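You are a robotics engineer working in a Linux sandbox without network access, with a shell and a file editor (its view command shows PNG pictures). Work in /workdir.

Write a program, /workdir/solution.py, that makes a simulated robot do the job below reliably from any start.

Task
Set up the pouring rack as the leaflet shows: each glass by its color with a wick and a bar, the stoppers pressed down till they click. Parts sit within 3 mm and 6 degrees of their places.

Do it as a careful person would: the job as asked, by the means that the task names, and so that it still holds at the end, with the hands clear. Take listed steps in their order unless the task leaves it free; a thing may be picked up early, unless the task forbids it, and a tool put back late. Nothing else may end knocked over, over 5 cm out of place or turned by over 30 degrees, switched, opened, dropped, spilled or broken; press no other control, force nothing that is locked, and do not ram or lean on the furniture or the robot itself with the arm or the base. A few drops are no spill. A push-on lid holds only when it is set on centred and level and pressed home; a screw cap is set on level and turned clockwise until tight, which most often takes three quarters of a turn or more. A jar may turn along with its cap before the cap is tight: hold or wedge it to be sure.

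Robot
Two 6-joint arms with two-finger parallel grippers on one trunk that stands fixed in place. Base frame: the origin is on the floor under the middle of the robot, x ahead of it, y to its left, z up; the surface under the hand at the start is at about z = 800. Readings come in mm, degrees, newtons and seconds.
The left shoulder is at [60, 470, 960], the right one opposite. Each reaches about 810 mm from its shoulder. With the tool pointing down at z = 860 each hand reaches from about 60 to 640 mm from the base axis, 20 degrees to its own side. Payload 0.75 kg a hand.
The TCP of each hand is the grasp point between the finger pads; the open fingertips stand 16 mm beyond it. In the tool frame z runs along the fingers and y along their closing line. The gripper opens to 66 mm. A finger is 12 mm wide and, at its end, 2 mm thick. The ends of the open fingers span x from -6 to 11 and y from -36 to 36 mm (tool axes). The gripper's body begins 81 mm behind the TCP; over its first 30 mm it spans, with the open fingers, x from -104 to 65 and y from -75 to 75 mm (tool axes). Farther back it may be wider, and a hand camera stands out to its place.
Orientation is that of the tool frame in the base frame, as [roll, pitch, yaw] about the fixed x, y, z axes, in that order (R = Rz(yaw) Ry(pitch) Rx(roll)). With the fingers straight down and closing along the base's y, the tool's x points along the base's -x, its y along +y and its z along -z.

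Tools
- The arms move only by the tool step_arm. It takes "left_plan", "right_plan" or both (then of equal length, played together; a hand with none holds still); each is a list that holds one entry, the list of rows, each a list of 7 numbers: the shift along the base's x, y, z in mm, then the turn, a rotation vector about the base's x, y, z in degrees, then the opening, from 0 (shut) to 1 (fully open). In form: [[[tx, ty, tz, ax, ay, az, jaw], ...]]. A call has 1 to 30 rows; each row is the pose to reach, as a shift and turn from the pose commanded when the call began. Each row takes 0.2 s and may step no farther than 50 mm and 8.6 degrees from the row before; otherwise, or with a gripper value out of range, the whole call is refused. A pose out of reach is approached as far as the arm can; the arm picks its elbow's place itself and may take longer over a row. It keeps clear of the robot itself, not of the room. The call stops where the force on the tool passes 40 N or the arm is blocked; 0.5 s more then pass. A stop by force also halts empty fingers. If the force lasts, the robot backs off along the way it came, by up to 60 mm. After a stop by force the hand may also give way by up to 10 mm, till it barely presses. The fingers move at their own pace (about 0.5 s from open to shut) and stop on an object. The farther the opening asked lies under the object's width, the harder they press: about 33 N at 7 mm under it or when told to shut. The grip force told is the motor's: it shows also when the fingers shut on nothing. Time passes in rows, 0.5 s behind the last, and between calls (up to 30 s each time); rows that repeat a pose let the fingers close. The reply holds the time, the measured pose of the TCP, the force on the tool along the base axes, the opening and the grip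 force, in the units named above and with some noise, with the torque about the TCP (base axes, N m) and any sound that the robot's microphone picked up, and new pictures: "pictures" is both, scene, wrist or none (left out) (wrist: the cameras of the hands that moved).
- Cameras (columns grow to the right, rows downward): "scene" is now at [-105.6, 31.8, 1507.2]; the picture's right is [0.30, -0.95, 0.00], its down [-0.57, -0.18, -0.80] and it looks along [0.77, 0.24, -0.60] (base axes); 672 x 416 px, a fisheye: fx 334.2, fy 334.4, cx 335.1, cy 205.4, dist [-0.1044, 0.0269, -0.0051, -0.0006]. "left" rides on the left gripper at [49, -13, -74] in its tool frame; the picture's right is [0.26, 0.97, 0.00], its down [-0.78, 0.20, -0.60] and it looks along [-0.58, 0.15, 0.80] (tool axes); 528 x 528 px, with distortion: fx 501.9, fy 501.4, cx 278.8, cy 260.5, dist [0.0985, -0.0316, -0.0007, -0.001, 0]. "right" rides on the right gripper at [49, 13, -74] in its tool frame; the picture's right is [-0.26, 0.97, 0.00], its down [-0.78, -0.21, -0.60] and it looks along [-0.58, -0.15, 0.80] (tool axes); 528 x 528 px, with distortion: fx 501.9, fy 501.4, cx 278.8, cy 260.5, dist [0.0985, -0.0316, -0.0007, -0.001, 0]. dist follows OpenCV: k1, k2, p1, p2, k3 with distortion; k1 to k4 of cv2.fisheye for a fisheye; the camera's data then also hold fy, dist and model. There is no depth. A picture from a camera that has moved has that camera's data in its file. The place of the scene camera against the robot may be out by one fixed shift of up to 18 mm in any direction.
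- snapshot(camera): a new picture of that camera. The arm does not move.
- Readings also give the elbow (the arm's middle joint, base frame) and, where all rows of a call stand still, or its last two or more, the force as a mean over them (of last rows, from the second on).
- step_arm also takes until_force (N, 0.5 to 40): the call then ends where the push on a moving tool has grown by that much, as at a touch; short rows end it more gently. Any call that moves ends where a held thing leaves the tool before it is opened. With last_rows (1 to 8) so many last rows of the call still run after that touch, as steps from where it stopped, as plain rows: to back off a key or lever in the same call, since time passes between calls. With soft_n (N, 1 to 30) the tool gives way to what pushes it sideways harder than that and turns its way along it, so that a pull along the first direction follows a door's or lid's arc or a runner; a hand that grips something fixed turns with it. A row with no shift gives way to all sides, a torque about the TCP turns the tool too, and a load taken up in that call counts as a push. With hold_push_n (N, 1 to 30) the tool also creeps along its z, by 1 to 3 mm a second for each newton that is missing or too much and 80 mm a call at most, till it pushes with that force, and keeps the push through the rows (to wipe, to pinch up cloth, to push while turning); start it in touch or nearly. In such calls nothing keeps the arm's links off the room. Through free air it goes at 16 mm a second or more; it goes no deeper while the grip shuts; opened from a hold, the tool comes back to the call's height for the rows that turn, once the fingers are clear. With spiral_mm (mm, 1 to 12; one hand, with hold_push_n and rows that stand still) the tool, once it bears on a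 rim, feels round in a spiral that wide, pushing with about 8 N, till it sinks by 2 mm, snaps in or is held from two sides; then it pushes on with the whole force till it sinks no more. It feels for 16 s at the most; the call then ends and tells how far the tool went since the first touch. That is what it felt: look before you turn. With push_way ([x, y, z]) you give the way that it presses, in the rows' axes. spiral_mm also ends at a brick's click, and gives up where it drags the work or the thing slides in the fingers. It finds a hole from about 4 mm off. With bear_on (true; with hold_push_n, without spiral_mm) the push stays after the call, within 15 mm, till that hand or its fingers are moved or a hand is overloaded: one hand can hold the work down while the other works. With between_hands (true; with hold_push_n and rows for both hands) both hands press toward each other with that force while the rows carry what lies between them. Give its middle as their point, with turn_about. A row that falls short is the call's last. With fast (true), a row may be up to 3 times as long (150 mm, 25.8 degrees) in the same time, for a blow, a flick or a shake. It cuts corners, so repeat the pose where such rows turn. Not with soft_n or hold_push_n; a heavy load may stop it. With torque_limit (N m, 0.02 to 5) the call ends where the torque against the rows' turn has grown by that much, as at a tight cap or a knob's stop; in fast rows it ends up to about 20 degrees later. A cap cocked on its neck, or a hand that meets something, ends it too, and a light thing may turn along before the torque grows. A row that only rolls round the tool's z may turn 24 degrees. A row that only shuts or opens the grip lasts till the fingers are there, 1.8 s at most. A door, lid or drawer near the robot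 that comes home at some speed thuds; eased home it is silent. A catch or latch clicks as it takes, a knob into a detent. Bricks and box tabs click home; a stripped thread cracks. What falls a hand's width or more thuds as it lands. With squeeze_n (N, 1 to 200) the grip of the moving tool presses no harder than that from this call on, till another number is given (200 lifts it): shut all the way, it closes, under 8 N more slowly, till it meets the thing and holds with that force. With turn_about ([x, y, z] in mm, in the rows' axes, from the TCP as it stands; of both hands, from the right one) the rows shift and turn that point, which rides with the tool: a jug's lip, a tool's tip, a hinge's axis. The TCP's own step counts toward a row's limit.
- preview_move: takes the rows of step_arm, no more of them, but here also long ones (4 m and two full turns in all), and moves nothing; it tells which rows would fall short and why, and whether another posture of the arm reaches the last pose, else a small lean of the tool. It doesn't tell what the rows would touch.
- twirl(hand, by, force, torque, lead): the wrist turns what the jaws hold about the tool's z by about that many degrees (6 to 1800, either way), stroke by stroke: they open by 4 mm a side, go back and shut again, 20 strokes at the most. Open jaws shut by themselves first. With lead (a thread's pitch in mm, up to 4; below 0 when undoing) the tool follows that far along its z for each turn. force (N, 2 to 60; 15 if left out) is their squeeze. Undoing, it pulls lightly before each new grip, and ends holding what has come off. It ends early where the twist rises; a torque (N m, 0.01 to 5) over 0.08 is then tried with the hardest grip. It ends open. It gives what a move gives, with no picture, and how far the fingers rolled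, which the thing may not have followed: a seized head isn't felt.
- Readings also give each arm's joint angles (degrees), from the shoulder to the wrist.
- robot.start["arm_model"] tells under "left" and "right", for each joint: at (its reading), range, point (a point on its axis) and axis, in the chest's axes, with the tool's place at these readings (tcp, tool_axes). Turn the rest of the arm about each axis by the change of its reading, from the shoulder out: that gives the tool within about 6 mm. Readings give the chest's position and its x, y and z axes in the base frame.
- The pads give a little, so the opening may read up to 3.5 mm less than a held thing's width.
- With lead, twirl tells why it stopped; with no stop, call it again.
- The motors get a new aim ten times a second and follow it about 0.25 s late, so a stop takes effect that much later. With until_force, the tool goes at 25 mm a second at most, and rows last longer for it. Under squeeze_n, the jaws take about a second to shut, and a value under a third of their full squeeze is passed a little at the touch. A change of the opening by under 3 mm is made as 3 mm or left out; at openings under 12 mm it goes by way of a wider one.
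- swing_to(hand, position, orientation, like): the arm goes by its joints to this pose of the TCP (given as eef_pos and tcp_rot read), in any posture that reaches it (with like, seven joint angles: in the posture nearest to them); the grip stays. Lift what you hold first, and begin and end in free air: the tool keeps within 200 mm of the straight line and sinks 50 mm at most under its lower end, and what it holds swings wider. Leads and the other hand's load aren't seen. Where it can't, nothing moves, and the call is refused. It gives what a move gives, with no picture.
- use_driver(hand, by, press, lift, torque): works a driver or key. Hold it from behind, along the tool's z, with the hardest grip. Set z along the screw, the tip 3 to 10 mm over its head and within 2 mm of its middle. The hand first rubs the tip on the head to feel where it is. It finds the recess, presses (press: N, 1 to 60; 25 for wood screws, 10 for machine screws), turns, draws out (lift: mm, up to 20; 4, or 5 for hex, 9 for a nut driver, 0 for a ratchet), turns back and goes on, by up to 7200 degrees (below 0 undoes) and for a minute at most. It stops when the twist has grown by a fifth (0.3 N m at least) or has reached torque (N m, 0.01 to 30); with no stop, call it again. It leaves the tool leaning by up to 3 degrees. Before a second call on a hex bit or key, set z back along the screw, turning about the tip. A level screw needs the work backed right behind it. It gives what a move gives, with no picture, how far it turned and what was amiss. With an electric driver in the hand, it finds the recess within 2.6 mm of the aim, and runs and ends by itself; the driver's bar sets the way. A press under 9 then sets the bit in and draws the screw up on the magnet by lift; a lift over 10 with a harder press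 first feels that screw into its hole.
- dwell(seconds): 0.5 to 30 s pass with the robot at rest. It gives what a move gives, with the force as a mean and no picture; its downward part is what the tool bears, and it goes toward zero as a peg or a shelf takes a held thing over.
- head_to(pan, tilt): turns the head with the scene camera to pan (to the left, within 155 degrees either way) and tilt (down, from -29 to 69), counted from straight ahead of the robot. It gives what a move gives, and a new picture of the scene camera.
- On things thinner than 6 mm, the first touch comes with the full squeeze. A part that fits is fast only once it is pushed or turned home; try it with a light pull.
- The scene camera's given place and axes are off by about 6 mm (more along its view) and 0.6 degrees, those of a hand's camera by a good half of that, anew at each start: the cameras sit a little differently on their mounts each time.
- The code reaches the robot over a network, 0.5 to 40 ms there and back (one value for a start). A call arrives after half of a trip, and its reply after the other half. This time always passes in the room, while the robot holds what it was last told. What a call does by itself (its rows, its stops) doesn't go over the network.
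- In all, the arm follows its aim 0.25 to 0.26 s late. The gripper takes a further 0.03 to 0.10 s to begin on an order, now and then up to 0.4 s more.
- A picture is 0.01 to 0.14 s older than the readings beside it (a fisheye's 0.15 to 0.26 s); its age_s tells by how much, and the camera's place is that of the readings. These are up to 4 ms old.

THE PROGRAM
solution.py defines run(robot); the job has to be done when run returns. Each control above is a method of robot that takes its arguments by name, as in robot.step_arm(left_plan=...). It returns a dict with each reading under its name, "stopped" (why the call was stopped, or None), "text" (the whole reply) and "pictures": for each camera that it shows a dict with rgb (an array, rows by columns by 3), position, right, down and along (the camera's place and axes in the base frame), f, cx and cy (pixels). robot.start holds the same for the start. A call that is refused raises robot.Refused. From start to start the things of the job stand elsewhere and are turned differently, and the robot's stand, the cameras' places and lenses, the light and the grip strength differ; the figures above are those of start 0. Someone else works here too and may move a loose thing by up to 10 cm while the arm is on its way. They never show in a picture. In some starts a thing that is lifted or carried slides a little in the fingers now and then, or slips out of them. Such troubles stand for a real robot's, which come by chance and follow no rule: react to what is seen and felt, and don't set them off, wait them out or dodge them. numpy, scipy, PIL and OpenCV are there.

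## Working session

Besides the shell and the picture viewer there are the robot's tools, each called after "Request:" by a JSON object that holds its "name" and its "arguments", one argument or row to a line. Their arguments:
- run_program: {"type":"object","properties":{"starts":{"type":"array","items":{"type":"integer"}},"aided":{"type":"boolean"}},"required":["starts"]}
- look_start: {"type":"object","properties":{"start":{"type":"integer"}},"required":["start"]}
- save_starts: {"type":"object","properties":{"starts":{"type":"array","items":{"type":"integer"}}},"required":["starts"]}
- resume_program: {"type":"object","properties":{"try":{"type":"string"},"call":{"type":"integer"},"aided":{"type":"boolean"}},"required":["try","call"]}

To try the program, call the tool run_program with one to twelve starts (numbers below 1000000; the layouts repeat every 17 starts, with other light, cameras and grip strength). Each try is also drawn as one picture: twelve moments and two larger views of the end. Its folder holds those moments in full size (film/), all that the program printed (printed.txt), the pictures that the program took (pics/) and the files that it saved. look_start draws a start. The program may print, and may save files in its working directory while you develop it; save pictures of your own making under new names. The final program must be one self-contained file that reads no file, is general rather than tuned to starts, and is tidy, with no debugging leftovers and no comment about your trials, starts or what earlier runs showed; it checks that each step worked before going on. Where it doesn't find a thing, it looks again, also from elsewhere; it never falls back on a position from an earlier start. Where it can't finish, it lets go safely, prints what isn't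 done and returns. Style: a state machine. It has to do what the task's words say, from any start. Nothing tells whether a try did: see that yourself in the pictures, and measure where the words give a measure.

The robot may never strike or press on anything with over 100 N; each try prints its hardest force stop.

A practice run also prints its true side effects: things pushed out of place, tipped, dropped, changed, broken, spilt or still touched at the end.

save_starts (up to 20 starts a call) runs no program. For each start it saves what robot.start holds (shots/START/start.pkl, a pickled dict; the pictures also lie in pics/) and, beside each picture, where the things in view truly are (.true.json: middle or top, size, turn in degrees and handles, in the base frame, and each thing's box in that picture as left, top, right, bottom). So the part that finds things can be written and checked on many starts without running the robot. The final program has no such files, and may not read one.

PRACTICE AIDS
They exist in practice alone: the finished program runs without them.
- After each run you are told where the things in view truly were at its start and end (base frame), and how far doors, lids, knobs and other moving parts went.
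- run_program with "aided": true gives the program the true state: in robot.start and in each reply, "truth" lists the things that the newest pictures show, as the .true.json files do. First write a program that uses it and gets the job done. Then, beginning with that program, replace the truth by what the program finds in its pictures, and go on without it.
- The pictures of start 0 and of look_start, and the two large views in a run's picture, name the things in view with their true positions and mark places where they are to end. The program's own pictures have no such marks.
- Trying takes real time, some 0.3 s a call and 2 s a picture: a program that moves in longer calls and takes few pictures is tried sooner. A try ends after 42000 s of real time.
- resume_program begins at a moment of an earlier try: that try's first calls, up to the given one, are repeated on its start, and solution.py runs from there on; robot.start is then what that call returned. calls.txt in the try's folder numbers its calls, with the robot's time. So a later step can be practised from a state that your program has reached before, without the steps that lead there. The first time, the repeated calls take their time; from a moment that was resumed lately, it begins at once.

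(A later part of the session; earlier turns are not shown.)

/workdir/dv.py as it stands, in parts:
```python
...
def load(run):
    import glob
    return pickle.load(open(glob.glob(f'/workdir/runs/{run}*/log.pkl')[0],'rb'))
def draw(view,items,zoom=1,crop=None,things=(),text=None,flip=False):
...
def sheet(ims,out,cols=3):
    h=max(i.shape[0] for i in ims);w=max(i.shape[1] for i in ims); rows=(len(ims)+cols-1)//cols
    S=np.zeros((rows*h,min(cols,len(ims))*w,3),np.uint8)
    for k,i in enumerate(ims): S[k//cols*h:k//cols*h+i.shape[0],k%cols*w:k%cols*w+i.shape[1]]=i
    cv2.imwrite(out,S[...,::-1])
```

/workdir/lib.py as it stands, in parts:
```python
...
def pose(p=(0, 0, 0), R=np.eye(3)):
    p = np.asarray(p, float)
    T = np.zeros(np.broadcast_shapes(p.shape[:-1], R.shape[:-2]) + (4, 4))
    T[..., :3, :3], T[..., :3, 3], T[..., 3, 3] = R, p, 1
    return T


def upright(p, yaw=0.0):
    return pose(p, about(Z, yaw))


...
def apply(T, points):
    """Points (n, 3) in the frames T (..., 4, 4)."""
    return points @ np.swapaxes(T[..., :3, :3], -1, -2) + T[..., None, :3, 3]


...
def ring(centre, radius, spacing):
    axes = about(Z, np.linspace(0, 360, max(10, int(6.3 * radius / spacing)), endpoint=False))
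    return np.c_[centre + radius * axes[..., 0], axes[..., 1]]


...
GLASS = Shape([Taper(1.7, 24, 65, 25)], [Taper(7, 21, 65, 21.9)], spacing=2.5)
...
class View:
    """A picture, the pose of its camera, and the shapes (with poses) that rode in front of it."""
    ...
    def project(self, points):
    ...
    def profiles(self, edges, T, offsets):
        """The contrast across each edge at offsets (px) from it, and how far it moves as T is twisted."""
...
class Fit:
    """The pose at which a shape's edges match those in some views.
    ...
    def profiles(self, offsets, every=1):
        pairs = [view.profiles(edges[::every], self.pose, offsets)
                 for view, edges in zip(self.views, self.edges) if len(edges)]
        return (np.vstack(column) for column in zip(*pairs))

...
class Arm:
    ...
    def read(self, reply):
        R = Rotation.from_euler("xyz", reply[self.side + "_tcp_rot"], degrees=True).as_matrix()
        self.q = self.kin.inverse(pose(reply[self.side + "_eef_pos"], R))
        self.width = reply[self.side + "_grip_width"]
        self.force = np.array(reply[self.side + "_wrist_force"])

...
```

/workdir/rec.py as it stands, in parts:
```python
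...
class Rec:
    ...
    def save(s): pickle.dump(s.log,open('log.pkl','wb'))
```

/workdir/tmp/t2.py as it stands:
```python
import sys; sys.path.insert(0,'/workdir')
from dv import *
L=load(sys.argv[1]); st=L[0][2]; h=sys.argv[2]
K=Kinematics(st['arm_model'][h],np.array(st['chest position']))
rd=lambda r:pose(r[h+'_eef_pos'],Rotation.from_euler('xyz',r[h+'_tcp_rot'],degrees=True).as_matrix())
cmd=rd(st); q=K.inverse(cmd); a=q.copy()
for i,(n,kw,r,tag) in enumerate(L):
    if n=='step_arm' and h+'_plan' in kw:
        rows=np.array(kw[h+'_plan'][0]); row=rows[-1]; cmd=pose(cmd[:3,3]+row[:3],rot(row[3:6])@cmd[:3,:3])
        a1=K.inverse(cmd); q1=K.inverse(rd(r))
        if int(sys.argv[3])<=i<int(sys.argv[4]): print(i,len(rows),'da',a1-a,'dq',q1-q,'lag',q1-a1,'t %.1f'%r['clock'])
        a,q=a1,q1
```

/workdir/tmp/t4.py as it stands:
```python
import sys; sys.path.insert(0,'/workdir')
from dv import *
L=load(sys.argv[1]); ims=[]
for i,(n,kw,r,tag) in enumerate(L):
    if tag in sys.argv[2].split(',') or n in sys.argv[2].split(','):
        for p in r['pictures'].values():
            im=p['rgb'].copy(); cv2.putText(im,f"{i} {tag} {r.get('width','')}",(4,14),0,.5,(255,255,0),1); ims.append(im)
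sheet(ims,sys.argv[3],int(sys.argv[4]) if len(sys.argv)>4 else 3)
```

```bash
cd /workdir && tail -n +19 runs/010_start13/printed.txt | head -20 | cut -c1-250; python3 tmp/t4.py 010 glassheld,glassover,glassput,wickheld,wickover,wickput,barheld,barover,barside tmp/m.png 4; python3 -c "
from PIL import Image
i=Image.open('/workdir/tmp/m.png'); i.resize((i.size[0]*3//4,i.size[1]*3//4)).save('/workdir/tmp/m.png')"; grep "votive glass" tmp/truth_all.txt | awk '$(NF-2)>0'
```

```text
left 8 0.92 [ 0.5   0.11 -0.2  -0.02 -0.06  0.01] arrive [ 0.82 -1.65  0.25  0.04  0.02  0.61]
cannot [-60.91  59.67  11.08   0.42 125.16  -2.18] 1.1123364411755408
glass [407.39 219.49 807.89   0.03  -0.03  -0.  ] 0.97
descend [-0.1 -1.4  1.1] [0.3 0.6 0.1] [-0.1  0.9 -0.1] F [ 1.5 -0.6  1.3]
width 48.0 moved [ 0.08 -0.05  0.09  0.1  -0.   -0.  ] F [-0.4 -0.3  4.1]
in hand [ 0.72 -0.35 -0.07 -0.19 -0.08  0.  ] 0.97 169 [0.05 0.05 0.06 0.06 0.05 0.  ] w 48.0
settle [-2.17 -0.72  8.73] [-0.4  1.4 -0.9] [0.2 0.3 1.3] [ 0.2 -0.2 -0.4]
descend [ 0.4 -0.4  0. ] [-0.7  1.5 -0.3] [-0.7  0.7  0.2] F [ 0.4 -1.3  3.9]
glass put [-0.24  0.27 -0.11 -0.04 -0.06  0.  ] 0.9347826086956522
wick [314.81 138.48 807.09   0.02  -0.14   0.  ] 0.85
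descend [ 0.8 -0.1 -0.1] [-0.1  0.8 -0.2] [-0.4 -0.1 -0. ] F [-0.6 -0.8  2.4]
width 1.2 moved [-0.11  0.8   0.4  -0.1  -0.1  -0.  ] F [ 0.6 -0.2  4.8]
in hand [2.85 0.49 0.98 0.73 0.27 0.  ] 0.88 153 [0.2  0.15 0.79 0.72 1.03 0.  ] w 1.6
settle [-2.15 -0.7   8.7 ] [ 0.7  1.1 -2. ] [ 0.1 -0.4  0.7] [ 0.6  0.1 -0.1] [ 0.3 -1.3  0.3] [ 0.3 -0.8  1.6] [ 1.2 -0.9 -0.6] [-1.7  2.6 -1.6] [ 3.7 -5.5  1.8] [-1.7  1.9  1.1]
descend [-0.2 -0.4 -0.9] [-3.5  5.3 -1.8] F [0.4 0.7 4.8]
wick put [ 3.75 -3.79 10.99 -3.2   2.38 -8.  ] 0.4109947643979058
bar [ 449.01 -238.14  807.92    0.45   -0.12  -21.56] 0.86
descend [ 0.4 -0.8 -0.9] [ 0.1 -0.5 -0.9] [-0.2 -0.4 -1. ] F [-0.5  0.4  1.6]
width 10.1 moved [0.14 0.07 0.45 0.01 0.11 0.  ] F [-1.1  0.4  5.6]
in hand [-1.35  0.7  -0.14 -0.3  -0.74 -0.25] 0.83 74 [0.3  0.11 0.38 0.7  1.34 0.34] w 10.1
    teal votive glass [412.0, 431.0, 838.0] [50.0, 50.0, 65.0] -149.0 20 [796.0, 881.0]
    teal votive glass [437.0, 435.0, 837.0] [50.0, 50.0, 65.0] 97.0 16 [799.0, 876.0]
    teal votive glass [478.0, 436.0, 838.0] [50.0, 50.0, 65.0] -85.0 20 [799.0, 878.0]
    teal votive glass [386.0, 381.0, 838.0] [50.0, 50.0, 65.0] -88.0 21 [799.0, 878.0]
```

View /workdir/tmp/m.png

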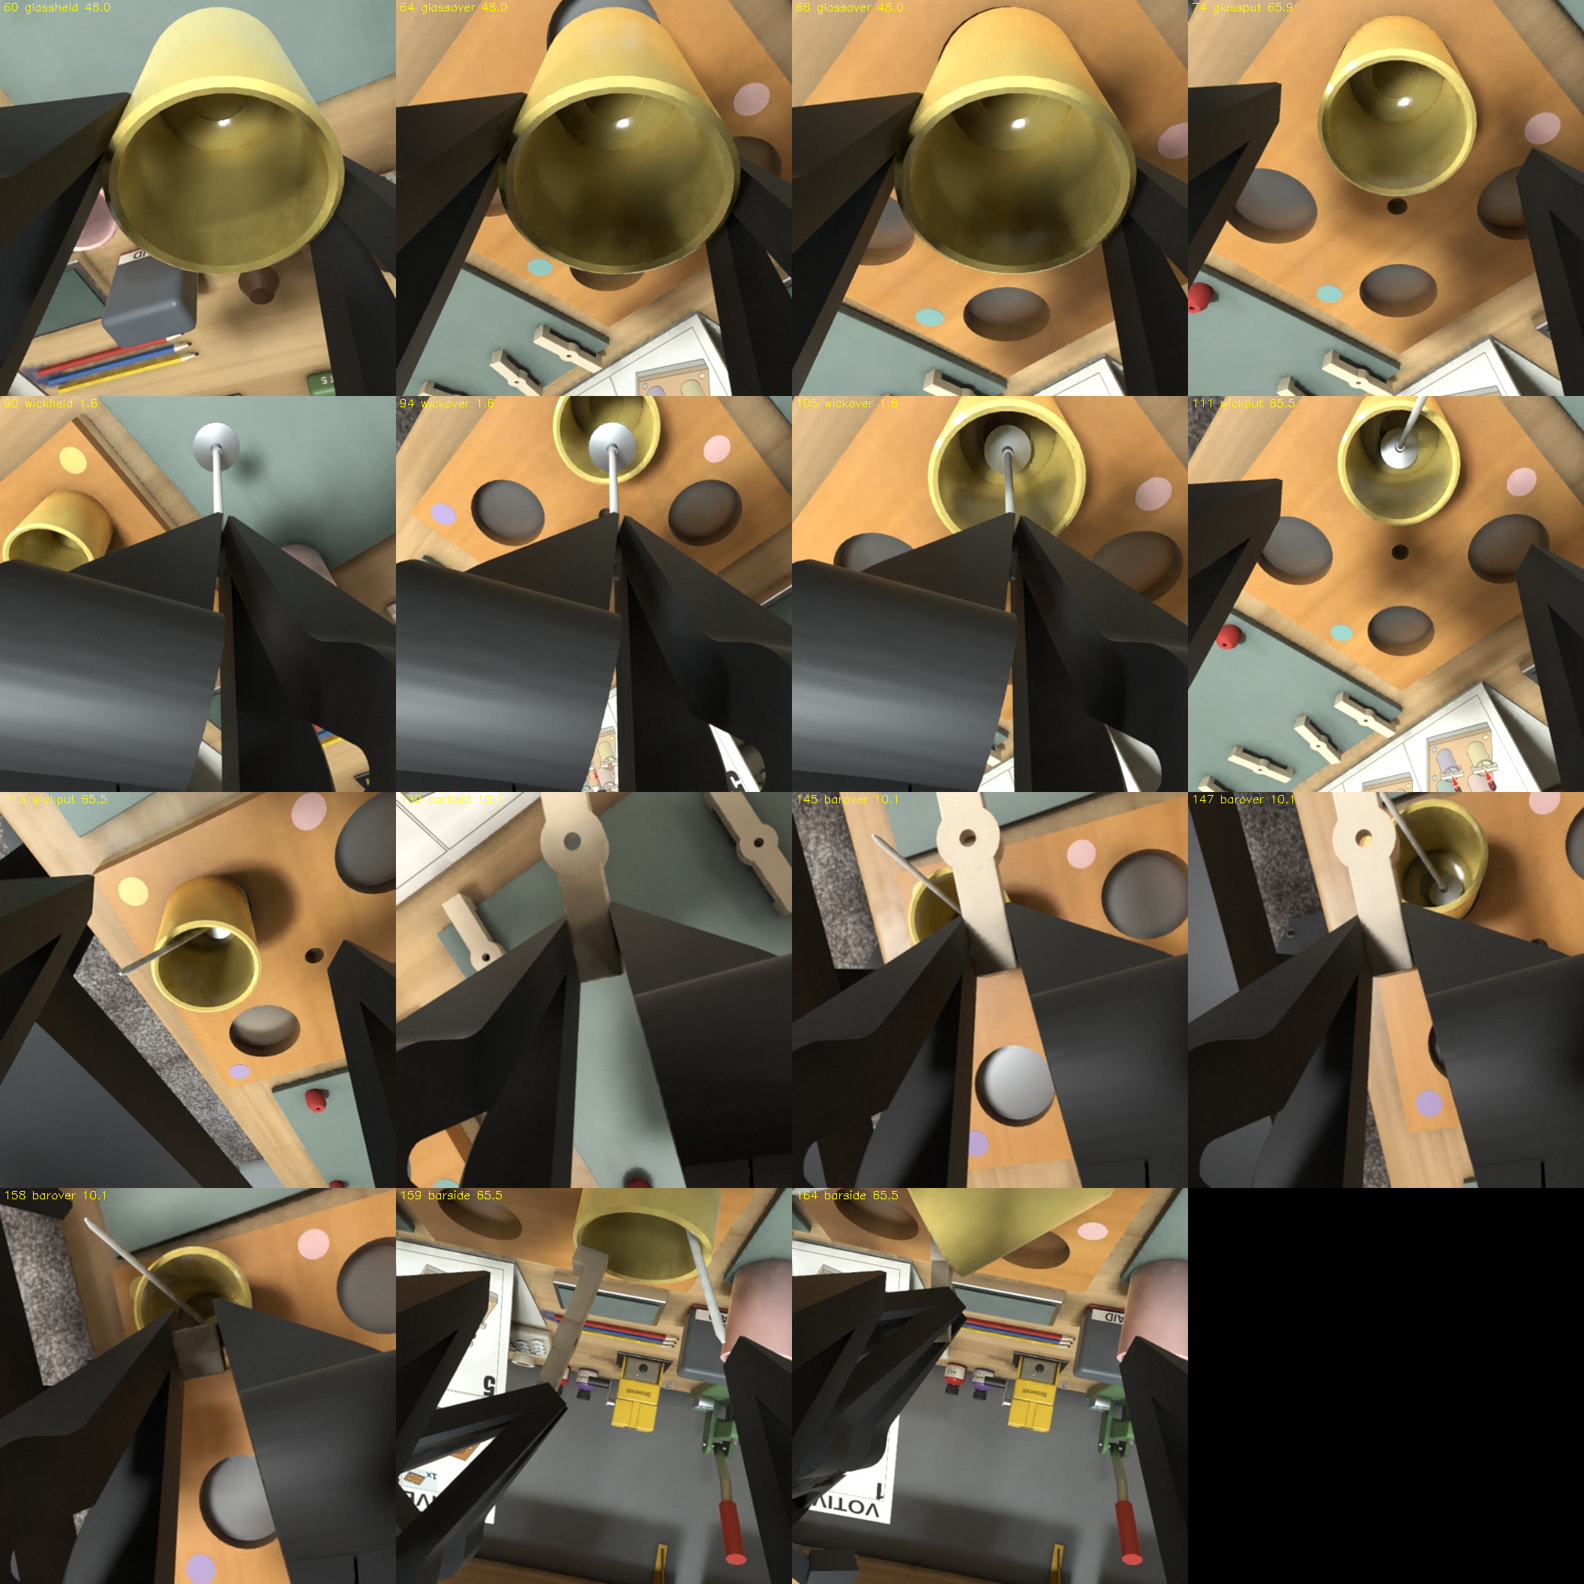

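```bash
cd /workdir && python3 tmp/t2.py 010 left 95 111 | cut -c1-120; python3 tmp/t2.py 010 right 146 170 | cut -c1-120; python3 - <<'E'
import sys; sys.path.insert(0,'/workdir')
from dv import *
L=load('010')
for i in list(range(95,110))+list(range(148,168)):
    n,kw,r,t=L[i]
    if n=='step_arm':
        h='left' if 'left_plan' in kw else 'right'; print(i,h,np.array(kw[h+'_plan'][0][-1]),r[h+'_eef_pos'],r[h+'_wrist_force'],r[h+'_grip_width'],r['text'][:60].replace('\n',' '))
print(L[160][2]['text'])
E
```

```text
95 5 da [-0.04  2.21  5.22 -0.67 -5.85  0.06] dq [ 0.02  0.87  5.08 -0.49 -5.74  0.33] lag [ 0.5  -0.   -0.58 -0.88  0.6
96 8 da [ 0.02  0.12  4.98  0.02 -5.1  -0.13] dq [-0.29 -0.19  5.1  -0.1  -5.1   0.16] lag [ 0.19 -0.31 -0.47 -1.    0.6
97 4 da [ 0.3   0.33  0.93  0.01 -1.27  0.26] dq [ 0.31  0.34  1.06  0.01 -1.3   0.29] lag [ 0.2  -0.3  -0.34 -1.    0.6
98 3 da [ 0.07  0.26  0.    0.   -0.27  0.07] dq [ 0.01  0.2   0.09  0.   -0.29  0.  ] lag [ 0.13 -0.37 -0.26 -1.    0.6
99 11 da [-0.18 -0.44 -0.93 -0.01  1.37 -0.14] dq [-0.07 -0.65 -0.5  -0.1   1.16 -0.14] lag [ 0.24 -0.59  0.17 -1.1   0.
100 3 da [ 0.11  0.57  0.06  0.   -0.64  0.09] dq [ 0.12  0.77  0.04  0.01 -0.52  0.12] lag [ 0.25 -0.38  0.15 -1.09  0.
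101 3 da [ 0.07  0.26 -0.77 -0.    0.5   0.08] dq [-0.01  0.28 -0.32  0.01  0.34 -0.01] lag [ 0.17 -0.37  0.59 -1.07  0.
102 11 da [-0.18 -0.13 -0.76 -0.    0.9  -0.15] dq [-0.15 -0.17 -1.6  -0.03  1.17 -0.13] lag [ 0.21 -0.4  -0.24 -1.1   0
103 3 da [ 0.14 -1.71  2.02  0.   -0.31  0.13] dq [ 0.06 -0.13  1.98  0.07 -0.45  0.15] lag [ 0.13  1.18 -0.28 -1.03  0.
104 3 da [ 0.13  2.92 -3.05 -0.    0.13  0.14] dq [ 0.2   1.44 -2.02 -0.03 -0.02  0.1 ] lag [ 0.19 -0.29  0.75 -1.06  0.
106 3 da [-0.24 -1.46  1.61  0.   -0.14 -0.25] dq [-0.02 -0.03  0.56  0.02 -0.13 -0.02] lag [ 0.42  1.14 -0.29 -1.04  0.
107 3 da [-0.1   1.57  0.33  0.01 -1.89 -0.15] dq [ 0.02  0.2   0.13 -0.05 -1.53  0.12] lag [ 0.53 -0.23 -0.48 -1.11  0.
108 3 da [0. 0. 0. 0. 0. 0.] dq [-0.01 -0.06  0.1  -0.11 -0.24 -0.09] lag [ 0.52 -0.28 -0.39 -1.22  0.46  0.66] t 183.2
109 8 da [ 0.01 -3.05 -6.43 -0.04  9.48  0.29] dq [ 0.02 -1.59 -5.46  0.1   9.25  0.09] lag [ 0.53  1.18  0.58 -1.09  0.
110 3 da [0. 0. 0. 0. 0. 0.] dq [ 0.01 -0.06  0.02 -0.   -0.06  0.01] lag [ 0.54  1.12  0.6  -1.09  0.18  0.46] t 186.7
146 6 da [ 4.1  -7.9  11.07 -0.94 -4.95  3.03] dq [ 3.33 -6.59  9.9  -0.6  -4.38  2.17] lag [-0.03  1.47 -1.6  -3.04  1.
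149 11 da [-2.17  6.47 -4.74  2.59 -0.47 -4.29] dq [-1.94  5.01 -4.58  1.59 -0.77 -2.7 ] lag [ 0.2   0.01 -1.44 -4.03  1
150 4 da [-0.13  0.28  1.5   1.38 -1.44 -1.78] dq [ 0.02  0.05  1.4   1.07 -1.48 -1.39] lag [ 0.36 -0.22 -1.54 -4.34  1.
151 3 da [-0.07  0.35  0.62  0.8  -0.77 -1.02] dq [-0.21 -0.02  0.42  1.18 -0.99 -1.23] lag [ 0.22 -0.58 -1.74 -3.95  1.
152 10 da [-0.03 -0.59  0.45 -0.09  0.13  0.09] dq [-0.19 -0.4   0.48 -0.31  0.17  0.36] lag [ 0.07 -0.39 -1.71 -4.18  1
153 3 da [ 0.33  0.27  0.18  0.15 -0.54 -0.01] dq [-0.   -0.02  0.12  0.16 -0.37 -0.14] lag [-0.26 -0.68 -1.76 -4.17  1.
154 3 da [ 0.45  0.43  0.57  0.54 -1.05 -0.41] dq [ 0.26  0.06  0.31  0.81 -1.4  -0.39] lag [-0.46 -1.05 -2.03 -3.9   1.
155 10 da [-0.02 -0.69  0.73  0.04 -0.02 -0.07] dq [ 0.14 -0.71  0.9  -0.03  0.23 -0.03] lag [-0.29 -1.06 -1.86 -3.98  1
156 3 da [-0.21  0.59 -0.73  0.02  0.22 -0.14] dq [-0.    0.23 -0.22  0.3  -0.12 -0.23] lag [-0.08 -1.42 -1.35 -3.7   1.
157 3 da [-0.13  0.66  0.89  1.45 -1.2  -1.81] dq [ 0.1   0.37 -0.01  1.47 -1.15 -1.52] lag [ 0.15 -1.72 -2.25 -3.69  1.
160 4 da [-0.17 -1.27  1.61  0.43 -0.19 -0.61] dq [-0.02 -1.05  1.68  0.27 -0.8  -0.66] lag [ 0.3  -1.5  -2.18 -3.84  0.
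161 5 da [-0.17  2.62  0.08  2.83 -2.04 -3.41] dq [ 0.05  0.78 -0.06  3.05 -1.95 -2.54] lag [ 0.52 -3.34 -2.33 -3.62  0.
162 6 da [-0.48  1.    2.38  4.29 -2.28 -5.21] dq [-0.76  2.57  2.48  3.23 -2.23 -4.81] lag [ 0.24 -1.77 -2.22 -4.68  0.
165 4 da [ 0.87  0.61  0.21  0.61 -1.08 -0.12] dq [ 0.01  0.02  0.21  0.13 -1.2   0.18] lag [-0.62 -2.36 -2.23 -5.16  0.
166 5 da [ 0.73  0.86  0.92  2.17 -1.67 -1.93] dq [-0.04  0.08  0.56  1.84 -1.85 -1.49] lag [-1.39 -3.14 -2.59 -5.49  0.
167 6 da [ 1.05  1.11  1.85  4.45 -2.58 -4.14] dq [ 0.01  0.09  1.27  3.62 -3.32 -3.07] lag [-2.44 -4.16 -3.17 -6.33 -0.
168 7 da [ 1.66  1.31  2.71  7.83 -3.33 -7.18] dq [ 0.15  0.68  1.79  2.47 -1.62 -2.8 ] lag [ -3.94  -4.79  -4.1  -11.68
95 left [ -1.22  -3.46 -46.81   1.05   1.36  -0.29   0.  ] [313.7, 32.0, 962.1] [-0.2, -1.0, 2.1] 1.6 clock: 164.2 left_eef_pos: [313.7, 32.0, 962.1] left_tcp_rot
96 left [ -1.32   2.8  -26.87   0.     0.     0.     0.  ] [309.6, 33.3, 937.3] [0.4, -1.8, 2.4] 1.6 clock: 166.3 left_eef_pos: [309.6, 33.3, 937.3] left_tcp_rot
97 left [ 2.3   1.24 -7.68  0.    0.    0.    0.  ] [311.8, 34.9, 928.9] [-0.4, -1.1, 1.7] 1.6 clock: 167.6 left_eef_pos: [311.8, 34.9, 928.9] left_tcp_rot
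98 left [ 0.93 -0.33 -2.31  0.    0.    0.    0.  ] [312.1, 34.5, 926.7] [-0.3, -0.4, 1.5] 1.6 clock: 168.8 left_eef_pos: [312.1, 34.5, 926.7] left_tcp_rot
99 left [-1.57 -0.51  8.58  0.    0.    0.    0.  ] [310.5, 35.3, 935.0] [0.7, -1.2, 1.1] 1.6 clock: 171.5 left_eef_pos: [310.5, 35.3, 935.0] left_tcp_rot
100 left [ 1.66 -0.91 -5.36  0.    0.    0.    0.  ] [312.1, 34.8, 928.0] [-1.2, 1.5, 0.4] 1.6 clock: 172.6 left_eef_pos: [312.1, 34.8, 928.0] left_tcp_rot
101 left [ 1.25 -1.03  1.63  0.    0.    0.    0.  ] [312.1, 34.7, 927.2] [-3.0, 4.8, -1.6] 1.6 clock: 173.8 left_eef_pos: [312.1, 34.7, 927.2] left_tcp_rot
102 left [-1.23 -1.04  5.13  0.    0.    0.    0.  ] [312.4, 31.4, 936.9] [0.0, -0.8, 1.3] 1.6 clock: 176.5 left_eef_pos: [312.4, 31.4, 936.9] left_tcp_rot
103 left [-2.37  6.69  4.61  0.    0.    0.    0.  ] [309.6, 37.9, 927.9] [3.3, -7.6, 0.3] 1.6 clock: 177.6 left_eef_pos: [309.6, 37.9, 927.9] left_tcp_rot
104 left [ 6.7  -9.37 -9.99  0.    0.    0.    0.  ] [315.1, 31.6, 925.5] [-2.8, 6.1, -0.7] 1.6 clock: 178.8 left_eef_pos: [315.1, 31.6, 925.5] left_tcp_rot
106 left [-4.71  3.94  4.69  0.    0.    0.    0.  ] [314.0, 33.3, 922.9] [2.6, -5.9, 0.4] 1.6 clock: 179.9 left_eef_pos: [314.0, 33.3, 922.9] left_tcp_rot
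107 left [  1.3   -4.02 -15.54   0.     0.     0.     0.  ] [316.3, 29.3, 920.4] [0.4, 0.7, 4.8] 1.6 clock: 181.1 left_eef_pos: [316.3, 29.3, 920.4] left_tcp_rot
108 left [0.   0.   0.   0.   0.   0.   0.45] [316.1, 28.7, 920.4] [0.8, -0.8, 0.7] 29.6 clock: 183.2 left_eef_pos: [316.1, 28.7, 920.4] left_tcp_rot
109 left [-2.76  5.07 60.42  0.    0.    0.    0.45] [312.1, 36.7, 963.0] [0.7, -0.5, -3.0] 29.6 clock: 185.4 left_eef_pos: [312.1, 36.7, 963.0] left_tcp_rot
148 left [  38.1  -408.57 -158.65   -5.78  -46.7    -9.85    1.  ] [274.2, 32.5, 935.4] [-1.0, 3.9, 0.2] 65.5 clock: 264.9 left_eef_pos: [274.2, 32.5, 935.4] left_tcp_rot
149 right [ 28.38  13.85 -23.88   0.     0.     0.     0.  ] [320.4, 1.7, 953.8] [-0.1, 0.8, 1.4] 10.1 clock: 267.6 left_eef_pos: [274.3, 32.1, 935.6] left_tcp_rot
150 right [-0.64 -2.63 -9.26  0.    0.    0.    0.  ] [319.0, 0.2, 947.1] [1.5, 0.1, 5.3] 10.1 clock: 269.0 left_eef_pos: [274.1, 31.7, 935.7] left_tcp_rot
151 right [ 0.11 -0.79 -5.52  0.    0.    0.    0.  ] [320.8, 0.8, 947.0] [0.7, -0.5, 10.0] 10.1 clock: 270.1 left_eef_pos: [274.1, 31.6, 935.7] left_tcp_rot
152 right [-1.18 -2.1   2.25  0.    0.    0.    0.  ] [321.0, -2.6, 947.0] [0.3, -1.0, 8.3] 10.1 clock: 272.6 left_eef_pos: [274.1, 31.3, 935.8] left_tcp_rot
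153 right [-1.83  1.58 -2.85  0.    0.    0.    0.  ] [321.5, -2.3, 947.0] [1.0, -3.2, 8.7] 10.1 clock: 273.8 left_eef_pos: [274.1, 31.2, 935.8] left_tcp_rot
154 right [-2.96  1.59 -5.83  0.    0.    0.    0.  ] [321.5, 0.8, 947.1] [2.0, -1.8, 13.6] 10.1 clock: 274.9 left_eef_pos: [274.2, 31.3, 936.0] left_tcp_rot
155 right [-1.72 -2.78  1.71  0.    0.    0.    0.  ] [317.3, -2.4, 947.3] [1.2, -3.0, 12.5] 10.1 clock: 277.4 left_eef_pos: [274.2, 31.1, 936.0] left_tcp_rot
156 right [ 3.04  1.61 -0.96  0.    0.    0.    0.  ] [317.9, -1.0, 947.1] [-3.0, -6.7, 13.0] 10.1 clock: 278.6 left_eef_pos: [274.2, 31.0, 936.0] left_tcp_rot
157 right [ 0.34 -1.16 -8.99  0.    0.    0.    0.  ] [318.7, 3.0, 946.8] [0.2, -0.7, 16.8] 10.1 clock: 279.7 left_eef_pos: [274.2, 30.9, 936.0] left_tcp_rot
160 right [-2.81 -6.21  1.89  0.    0.    0.    0.  ] [316.3, -2.2, 946.7] [2.8, 0.2, 14.5] 10.1 clock: 281.1 left_eef_pos: [274.2, 30.8, 936.0] left_tcp_rot
161 right [  3.8    3.19 -19.44   0.     0.     0.     0.  ] [318.6, 4.4, 945.5] [-3.8, -4.4, 23.3] 10.1 clock: 282.7 left_eef_pos: [274.4, 30.8, 936.0] left_tcp_rot
162 right [ -0.23  -6.3  -17.72   0.     0.     0.     0.  ] [320.7, -4.3, 911.0] [1.4, -1.5, 17.2] 9.8 clock: 284.4 left_eef_pos: [274.4, 30.8, 936.0] left_tcp_rot
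165 right [-5.01  3.82 -5.28  0.    0.    0.    0.  ] [323.6, -3.8, 911.0] [1.6, -2.9, 19.0] 9.8 clock: 285.9 left_eef_pos: [274.4, 30.7, 936.0] left_tcp_rot
166 right [ -5.38   1.54 -10.06   0.     0.     0.     0.  ] [326.7, -2.7, 910.5] [2.6, -6.4, 22.5] 9.8 clock: 287.4 left_eef_pos: [274.4, 30.6, 936.0] left_tcp_rot
167 right [ -9.03   0.07 -15.51   0.     0.     0.     0.  ] [331.2, -2.2, 908.3] [4.6, -9.0, 30.2] 10.1 clock: 289.1 left_eef_pos: [274.4, 30.6, 935.9] left_tcp_rot
clock: 281.1
left_eef_pos: [274.2, 30.8, 936.0]
left_tcp_rot: [179.7, 45.9, 169.8]
left_wrist_force: [-1.0, 1.4, 0.5]
left_mean force: [-0.25, 2.12, 0.8]
left_wrist_torque: [0.05, -0.01, -0.02]
left_grip_width: 65.5
left_grasp_force: 0.0
left_joint angles: [80.0, 20.1, 0.0, 99.0, -54.0, 56.5, 99.5]
left_elbow: [87.9, 313.0, 1220.9]
right_eef_pos: [316.3, -2.2, 946.7]
right_tcp_rot: [173.0, -39.0, 93.3]
right_wrist_force: [2.8, 0.2, 14.5]
right_mean force: [2.22, 1.67, 14.92]
right_wrist_torque: [0.08, 0.08, -0.03]
right_grip_width: 10.1
right_grasp_force: 30.9
right_joint angles: [55.0, 17.3, 0.0, 98.0, 32.6, 32.8, 121.4]
right_elbow: [144.0, -350.1, 1229.2]
right joints allow a turn about the tool's z of: [50.0, -290.0]
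chest position: [0.0, -0.0, 960.1]
chest axes: [[1.0, 0.0, 0.0001], [0.0, 1.0, 0.0], [-0.0001, 0.0, 1.0]]
head pan, tilt: [0.0, 47.9]
```

```bash
cd /workdir && cat > tmp/t8.py <<'E'
import sys; sys.path.insert(0,'/workdir/tmp')
from t5 import *
from dims import *
L10=load('010')
def wv(L,i): r=L[i][2]; return View(list(r['pictures'].values())[0],r['cam'])
seat=upright([357,-19,800],-2)@pose([-48,48,16])
r=L10[60][2]
items=[(wv(L,260),upright([470,289,808])),(wv(L10,74),seat),(wv(L10,60),pose(r['tool'][:3,3]-40*Z)),(wv(L10,105),seat)]
ims=[];S={}
for k,(v,T) in enumerate(items):
    T=Fit(GLASS,T,np.array([3,3,3,1,1,0]),[v]).pose; eye=apply(inv(T),v.pose[None,:3,3])[0]
    zs=np.arange(0,30,.5); rs=np.arange(8,22.1,.25); M=np.zeros((len(zs),len(rs)))
    for i,z in enumerate(zs):
        for j,rr in enumerate(rs):
            e=ring(np.array([0,0,z]),rr,1.5); t=(65-z)/(eye[2]-z); ok=norm((e[:,:3]+(eye-e[:,:3])*t)[:,:2],axis=1)<20
            if ok.sum()>8: M[i,j]=np.minimum(v.profiles(e[ok],T,np.array([0.]))[0],1.5).mean()
    if k<3:
        for a,b in((0,22),(22,57)):
            m=M[:,a:b]; o=np.argsort(-m.ravel())[:4]; print(k,[(zs[i//m.shape[1]].item(),rs[a+i%m.shape[1]].item(),round(m.ravel()[i].item(),2)) for i in o])
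    v.rgb=255*(v.rgb/255)**.6
    ims.append(draw(v,[],3,(v.project(apply(T,np.array([[0,0,15.]])))[0],90)))
sheet(ims,'tmp/m.png',4)
E
python3 tmp/t8.py
```

```text
0 [(7.0, 10.75, 1.38), (7.5, 10.75, 1.37), (8.0, 10.75, 1.37), (2.0, 10.5, 1.36)]
0 [(0.0, 22.0, 1.5), (13.0, 20.25, 1.5), (7.0, 21.25, 1.5), (7.0, 21.5, 1.5)]
1 [(8.0, 10.0, 1.37), (7.0, 10.25, 1.37), (6.5, 10.5, 1.36), (8.5, 10.0, 1.36)]
1 [(11.0, 20.0, 1.37), (12.0, 19.75, 1.37), (12.5, 19.5, 1.37), (11.5, 19.75, 1.36)]
2 [(24.0, 8.25, 0.56), (23.5, 8.5, 0.56), (24.5, 8.25, 0.55), (25.0, 8.0, 0.55)]
2 [(7.5, 14.5, 0.6), (8.0, 14.25, 0.6), (7.0, 14.75, 0.6), (8.5, 14.0, 0.59)]
```

View /workdir/tmp/m.png

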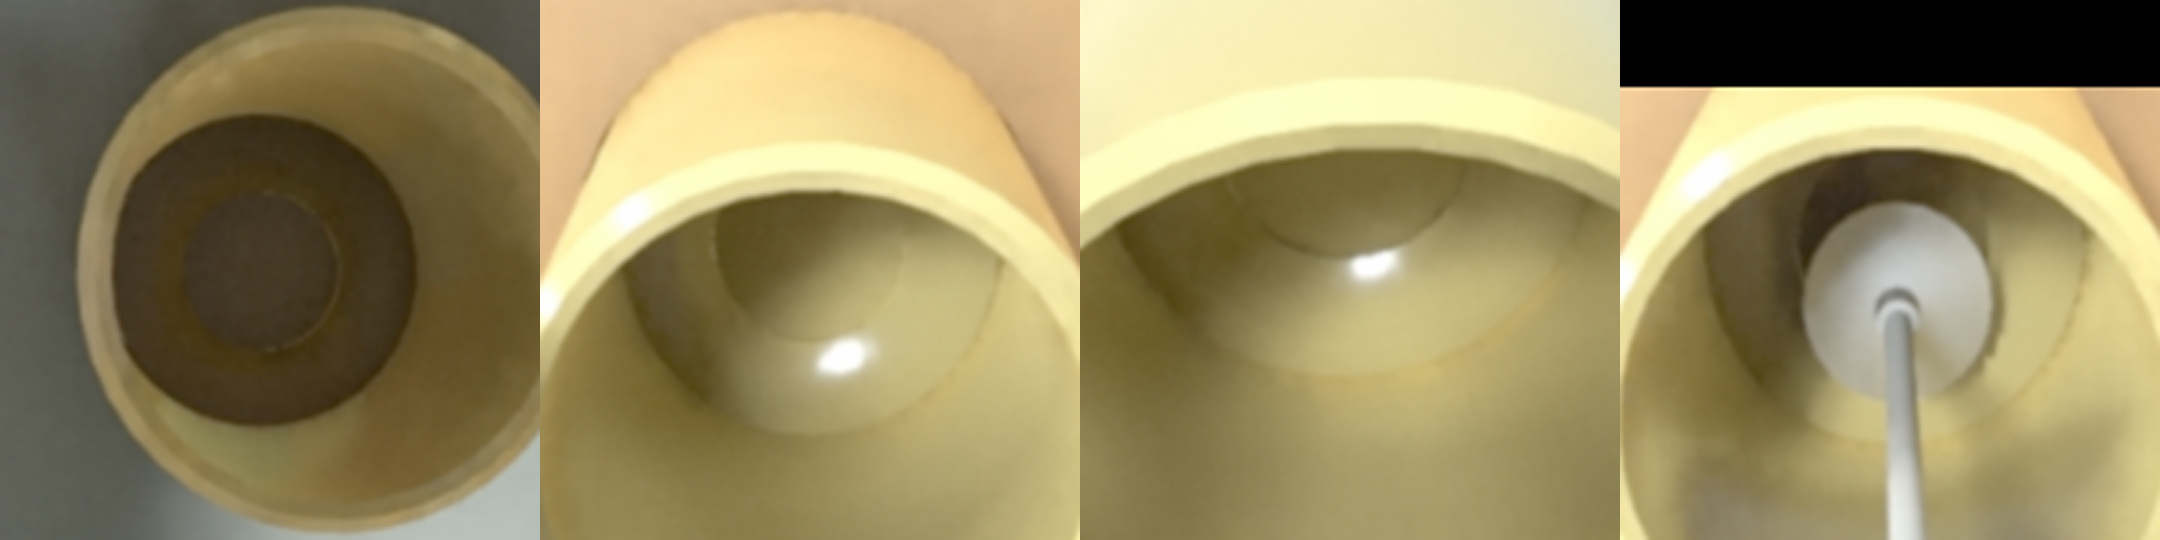

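```bash
cd /workdir && ls -la . src tmp runs && wc -l src/*.py *.py
```

```text
.:
total 152
drwxr-xr-x  8 agent agent  4096 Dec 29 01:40 .
drwxr-xr-x 22 root  root   4096 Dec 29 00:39 ..
-rw-r--r--  1 agent agent   319 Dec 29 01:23 build.py
-rw-r--r--  1 agent agent  1447 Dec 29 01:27 dv.py
-rw-r--r--  1 agent agent  5900 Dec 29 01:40 exp.py
-rw-r--r--  1 agent agent  2160 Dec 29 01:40 expb.py
-rw-r--r--  1 agent agent  2737 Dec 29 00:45 explib.py
-rw-r--r--  1 agent agent   957 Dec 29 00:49 kin.py
-rw-r--r--  1 agent agent 28391 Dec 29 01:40 lib.py
-rw-r--r--  1 agent agent   678 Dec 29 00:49 mont.py
drwxr-xr-x  2 agent agent  4096 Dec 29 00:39 pics
-rw-r--r--  1 agent agent   903 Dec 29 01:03 plot.py
-rw-r--r--  1 agent agent  4022 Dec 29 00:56 rackfit.py
-rw-r--r--  1 agent agent   441 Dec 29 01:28 rec.py
drwxr-xr-x 11 agent agent  4096 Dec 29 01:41 runs
drwxr-xr-x 19 agent agent  4096 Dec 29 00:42 shots
-rw-r--r--  1 agent agent 36898 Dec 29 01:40 solution.py
drwxr-xr-x  2 agent agent  4096 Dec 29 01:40 src
drwxr-xr-x  3 agent agent  4096 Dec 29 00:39 start0
drwxr-xr-x  2 agent agent  4096 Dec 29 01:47 tmp
-rw-r--r--  1 agent agent  2031 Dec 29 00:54 vis.py

runs:
total 44
drwxr-xr-x 11 agent agent 4096 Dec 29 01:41 .
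drwxr-xr-x  8 agent agent 4096 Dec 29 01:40 ..
drwxr-xr-x  3 agent agent 4096 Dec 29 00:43 002_start1
drwxr-xr-x  4 agent agent 4096 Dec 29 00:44 003_start0
drwxr-xr-x  4 agent agent 4096 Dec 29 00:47 004_start0
drwxr-xr-x  4 agent agent 4096 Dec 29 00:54 005_start15
drwxr-xr-x  4 agent agent 4096 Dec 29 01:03 006_start15
drwxr-xr-x  4 agent agent 4096 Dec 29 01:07 007_start15
drwxr-xr-x  4 agent agent 4096 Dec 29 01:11 008_start15
drwxr-xr-x  4 agent agent 4096 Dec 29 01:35 009_start0
drwxr-xr-x  4 agent agent 4096 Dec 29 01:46 010_start13

src:
total 52
drwxr-xr-x 2 agent agent 4096 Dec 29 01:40 .
drwxr-xr-x 8 agent agent 4096 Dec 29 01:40 ..
-rw-r--r-- 1 agent agent  638 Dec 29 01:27 00_head.py
-rw-r--r-- 1 agent agent 2155 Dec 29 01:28 10_geometry.py
-rw-r--r-- 1 agent agent 5290 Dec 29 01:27 20_shapes.py
-rw-r--r-- 1 agent agent 1960 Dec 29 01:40 25_parts.py
-rw-r--r-- 1 agent agent 8821 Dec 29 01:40 30_vision.py
-rw-r--r-- 1 agent agent 9527 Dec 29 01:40 40_arm.py

tmp:
total 13724
drwxr-xr-x 2 agent agent    4096 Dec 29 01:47 .
drwxr-xr-x 8 agent agent    4096 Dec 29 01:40 ..
-rw-r--r-- 1 agent agent   55663 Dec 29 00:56 D5.pkl
-rw-r--r-- 1 agent agent  360536 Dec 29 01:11 a.png
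-rw-r--r-- 1 agent agent     992 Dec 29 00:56 an1.py
-rw-r--r-- 1 agent agent    2018 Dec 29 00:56 an2.py
-rw-r--r-- 1 agent agent    1449 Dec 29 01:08 an3.py
-rw-r--r-- 1 agent agent    1050 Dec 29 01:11 an4.py
-rw-r--r-- 1 agent agent    1383 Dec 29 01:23 an5.py
-rw-r--r-- 1 agent agent 1368941 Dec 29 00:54 b.png
-rw-r--r-- 1 agent agent    3659 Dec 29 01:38 dims.py
-rw-r--r-- 1 agent agent 1079068 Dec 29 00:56 fit5.pkl
-rw-r--r-- 1 agent agent  778497 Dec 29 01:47 m.png
-rw-r--r-- 1 agent agent 3304770 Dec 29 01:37 m2.png
-rw-r--r-- 1 agent agent 2590473 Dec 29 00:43 scenes0.png
-rw-r--r-- 1 agent agent 2469233 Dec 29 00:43 scenes1.png
-rw-r--r-- 1 agent agent 1935020 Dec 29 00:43 scenes2.png
-rw-r--r-- 1 agent agent    1204 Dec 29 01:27 t1.py
-rw-r--r-- 1 agent agent     684 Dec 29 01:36 t2.py
-rw-r--r-- 1 agent agent     463 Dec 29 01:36 t3.py
-rw-r--r-- 1 agent agent     422 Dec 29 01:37 t4.py
-rw-r--r-- 1 agent agent    2403 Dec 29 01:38 t5.py
-rw-r--r-- 1 agent agent     884 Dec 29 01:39 t6.py
-rw-r--r-- 1 agent agent     412 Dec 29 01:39 t7.py
-rw-r--r-- 1 agent agent    1196 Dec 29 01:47 t8.py
-rw-r--r-- 1 agent agent   22329 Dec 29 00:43 truth_all.txt
Aim noise: any commanded rotation scatters wrist joints ~0.5deg (1mm at TCP); pure translations scatter ~0.4mm; zero rows change nothing. Needs ~1s to settle (waist slow). -> fine approach by pure translation + feedback.
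Real time ~0.8 x sim time (0.6 s per short call). Use aided=true for experiments (keeps tally clean).
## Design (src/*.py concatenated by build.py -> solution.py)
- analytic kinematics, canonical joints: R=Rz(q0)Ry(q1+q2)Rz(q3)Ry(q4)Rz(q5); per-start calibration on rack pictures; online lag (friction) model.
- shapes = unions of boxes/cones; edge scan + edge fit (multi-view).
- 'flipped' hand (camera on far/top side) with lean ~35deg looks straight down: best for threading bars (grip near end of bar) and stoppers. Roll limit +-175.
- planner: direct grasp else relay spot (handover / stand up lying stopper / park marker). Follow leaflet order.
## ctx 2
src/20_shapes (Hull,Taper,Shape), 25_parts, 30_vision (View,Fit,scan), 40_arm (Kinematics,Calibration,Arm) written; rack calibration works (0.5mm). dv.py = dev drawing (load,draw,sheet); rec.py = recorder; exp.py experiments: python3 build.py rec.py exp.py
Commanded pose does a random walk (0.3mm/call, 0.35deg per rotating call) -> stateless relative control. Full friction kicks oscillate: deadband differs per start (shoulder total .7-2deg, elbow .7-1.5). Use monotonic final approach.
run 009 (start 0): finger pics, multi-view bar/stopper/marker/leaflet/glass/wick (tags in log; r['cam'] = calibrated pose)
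    16 src/00_head.py
    78 src/10_geometry.py
   111 src/20_shapes.py
    32 src/25_parts.py
   159 src/30_vision.py
   196 src/40_arm.py
     5 build.py
    27 dv.py
    69 exp.py
    39 expb.py
    52 explib.py
    24 kin.py
   592 lib.py
    14 mont.py
    15 plot.py
    73 rackfit.py
    11 rec.py
   717 solution.py
    37 vis.py
  2267 total
```

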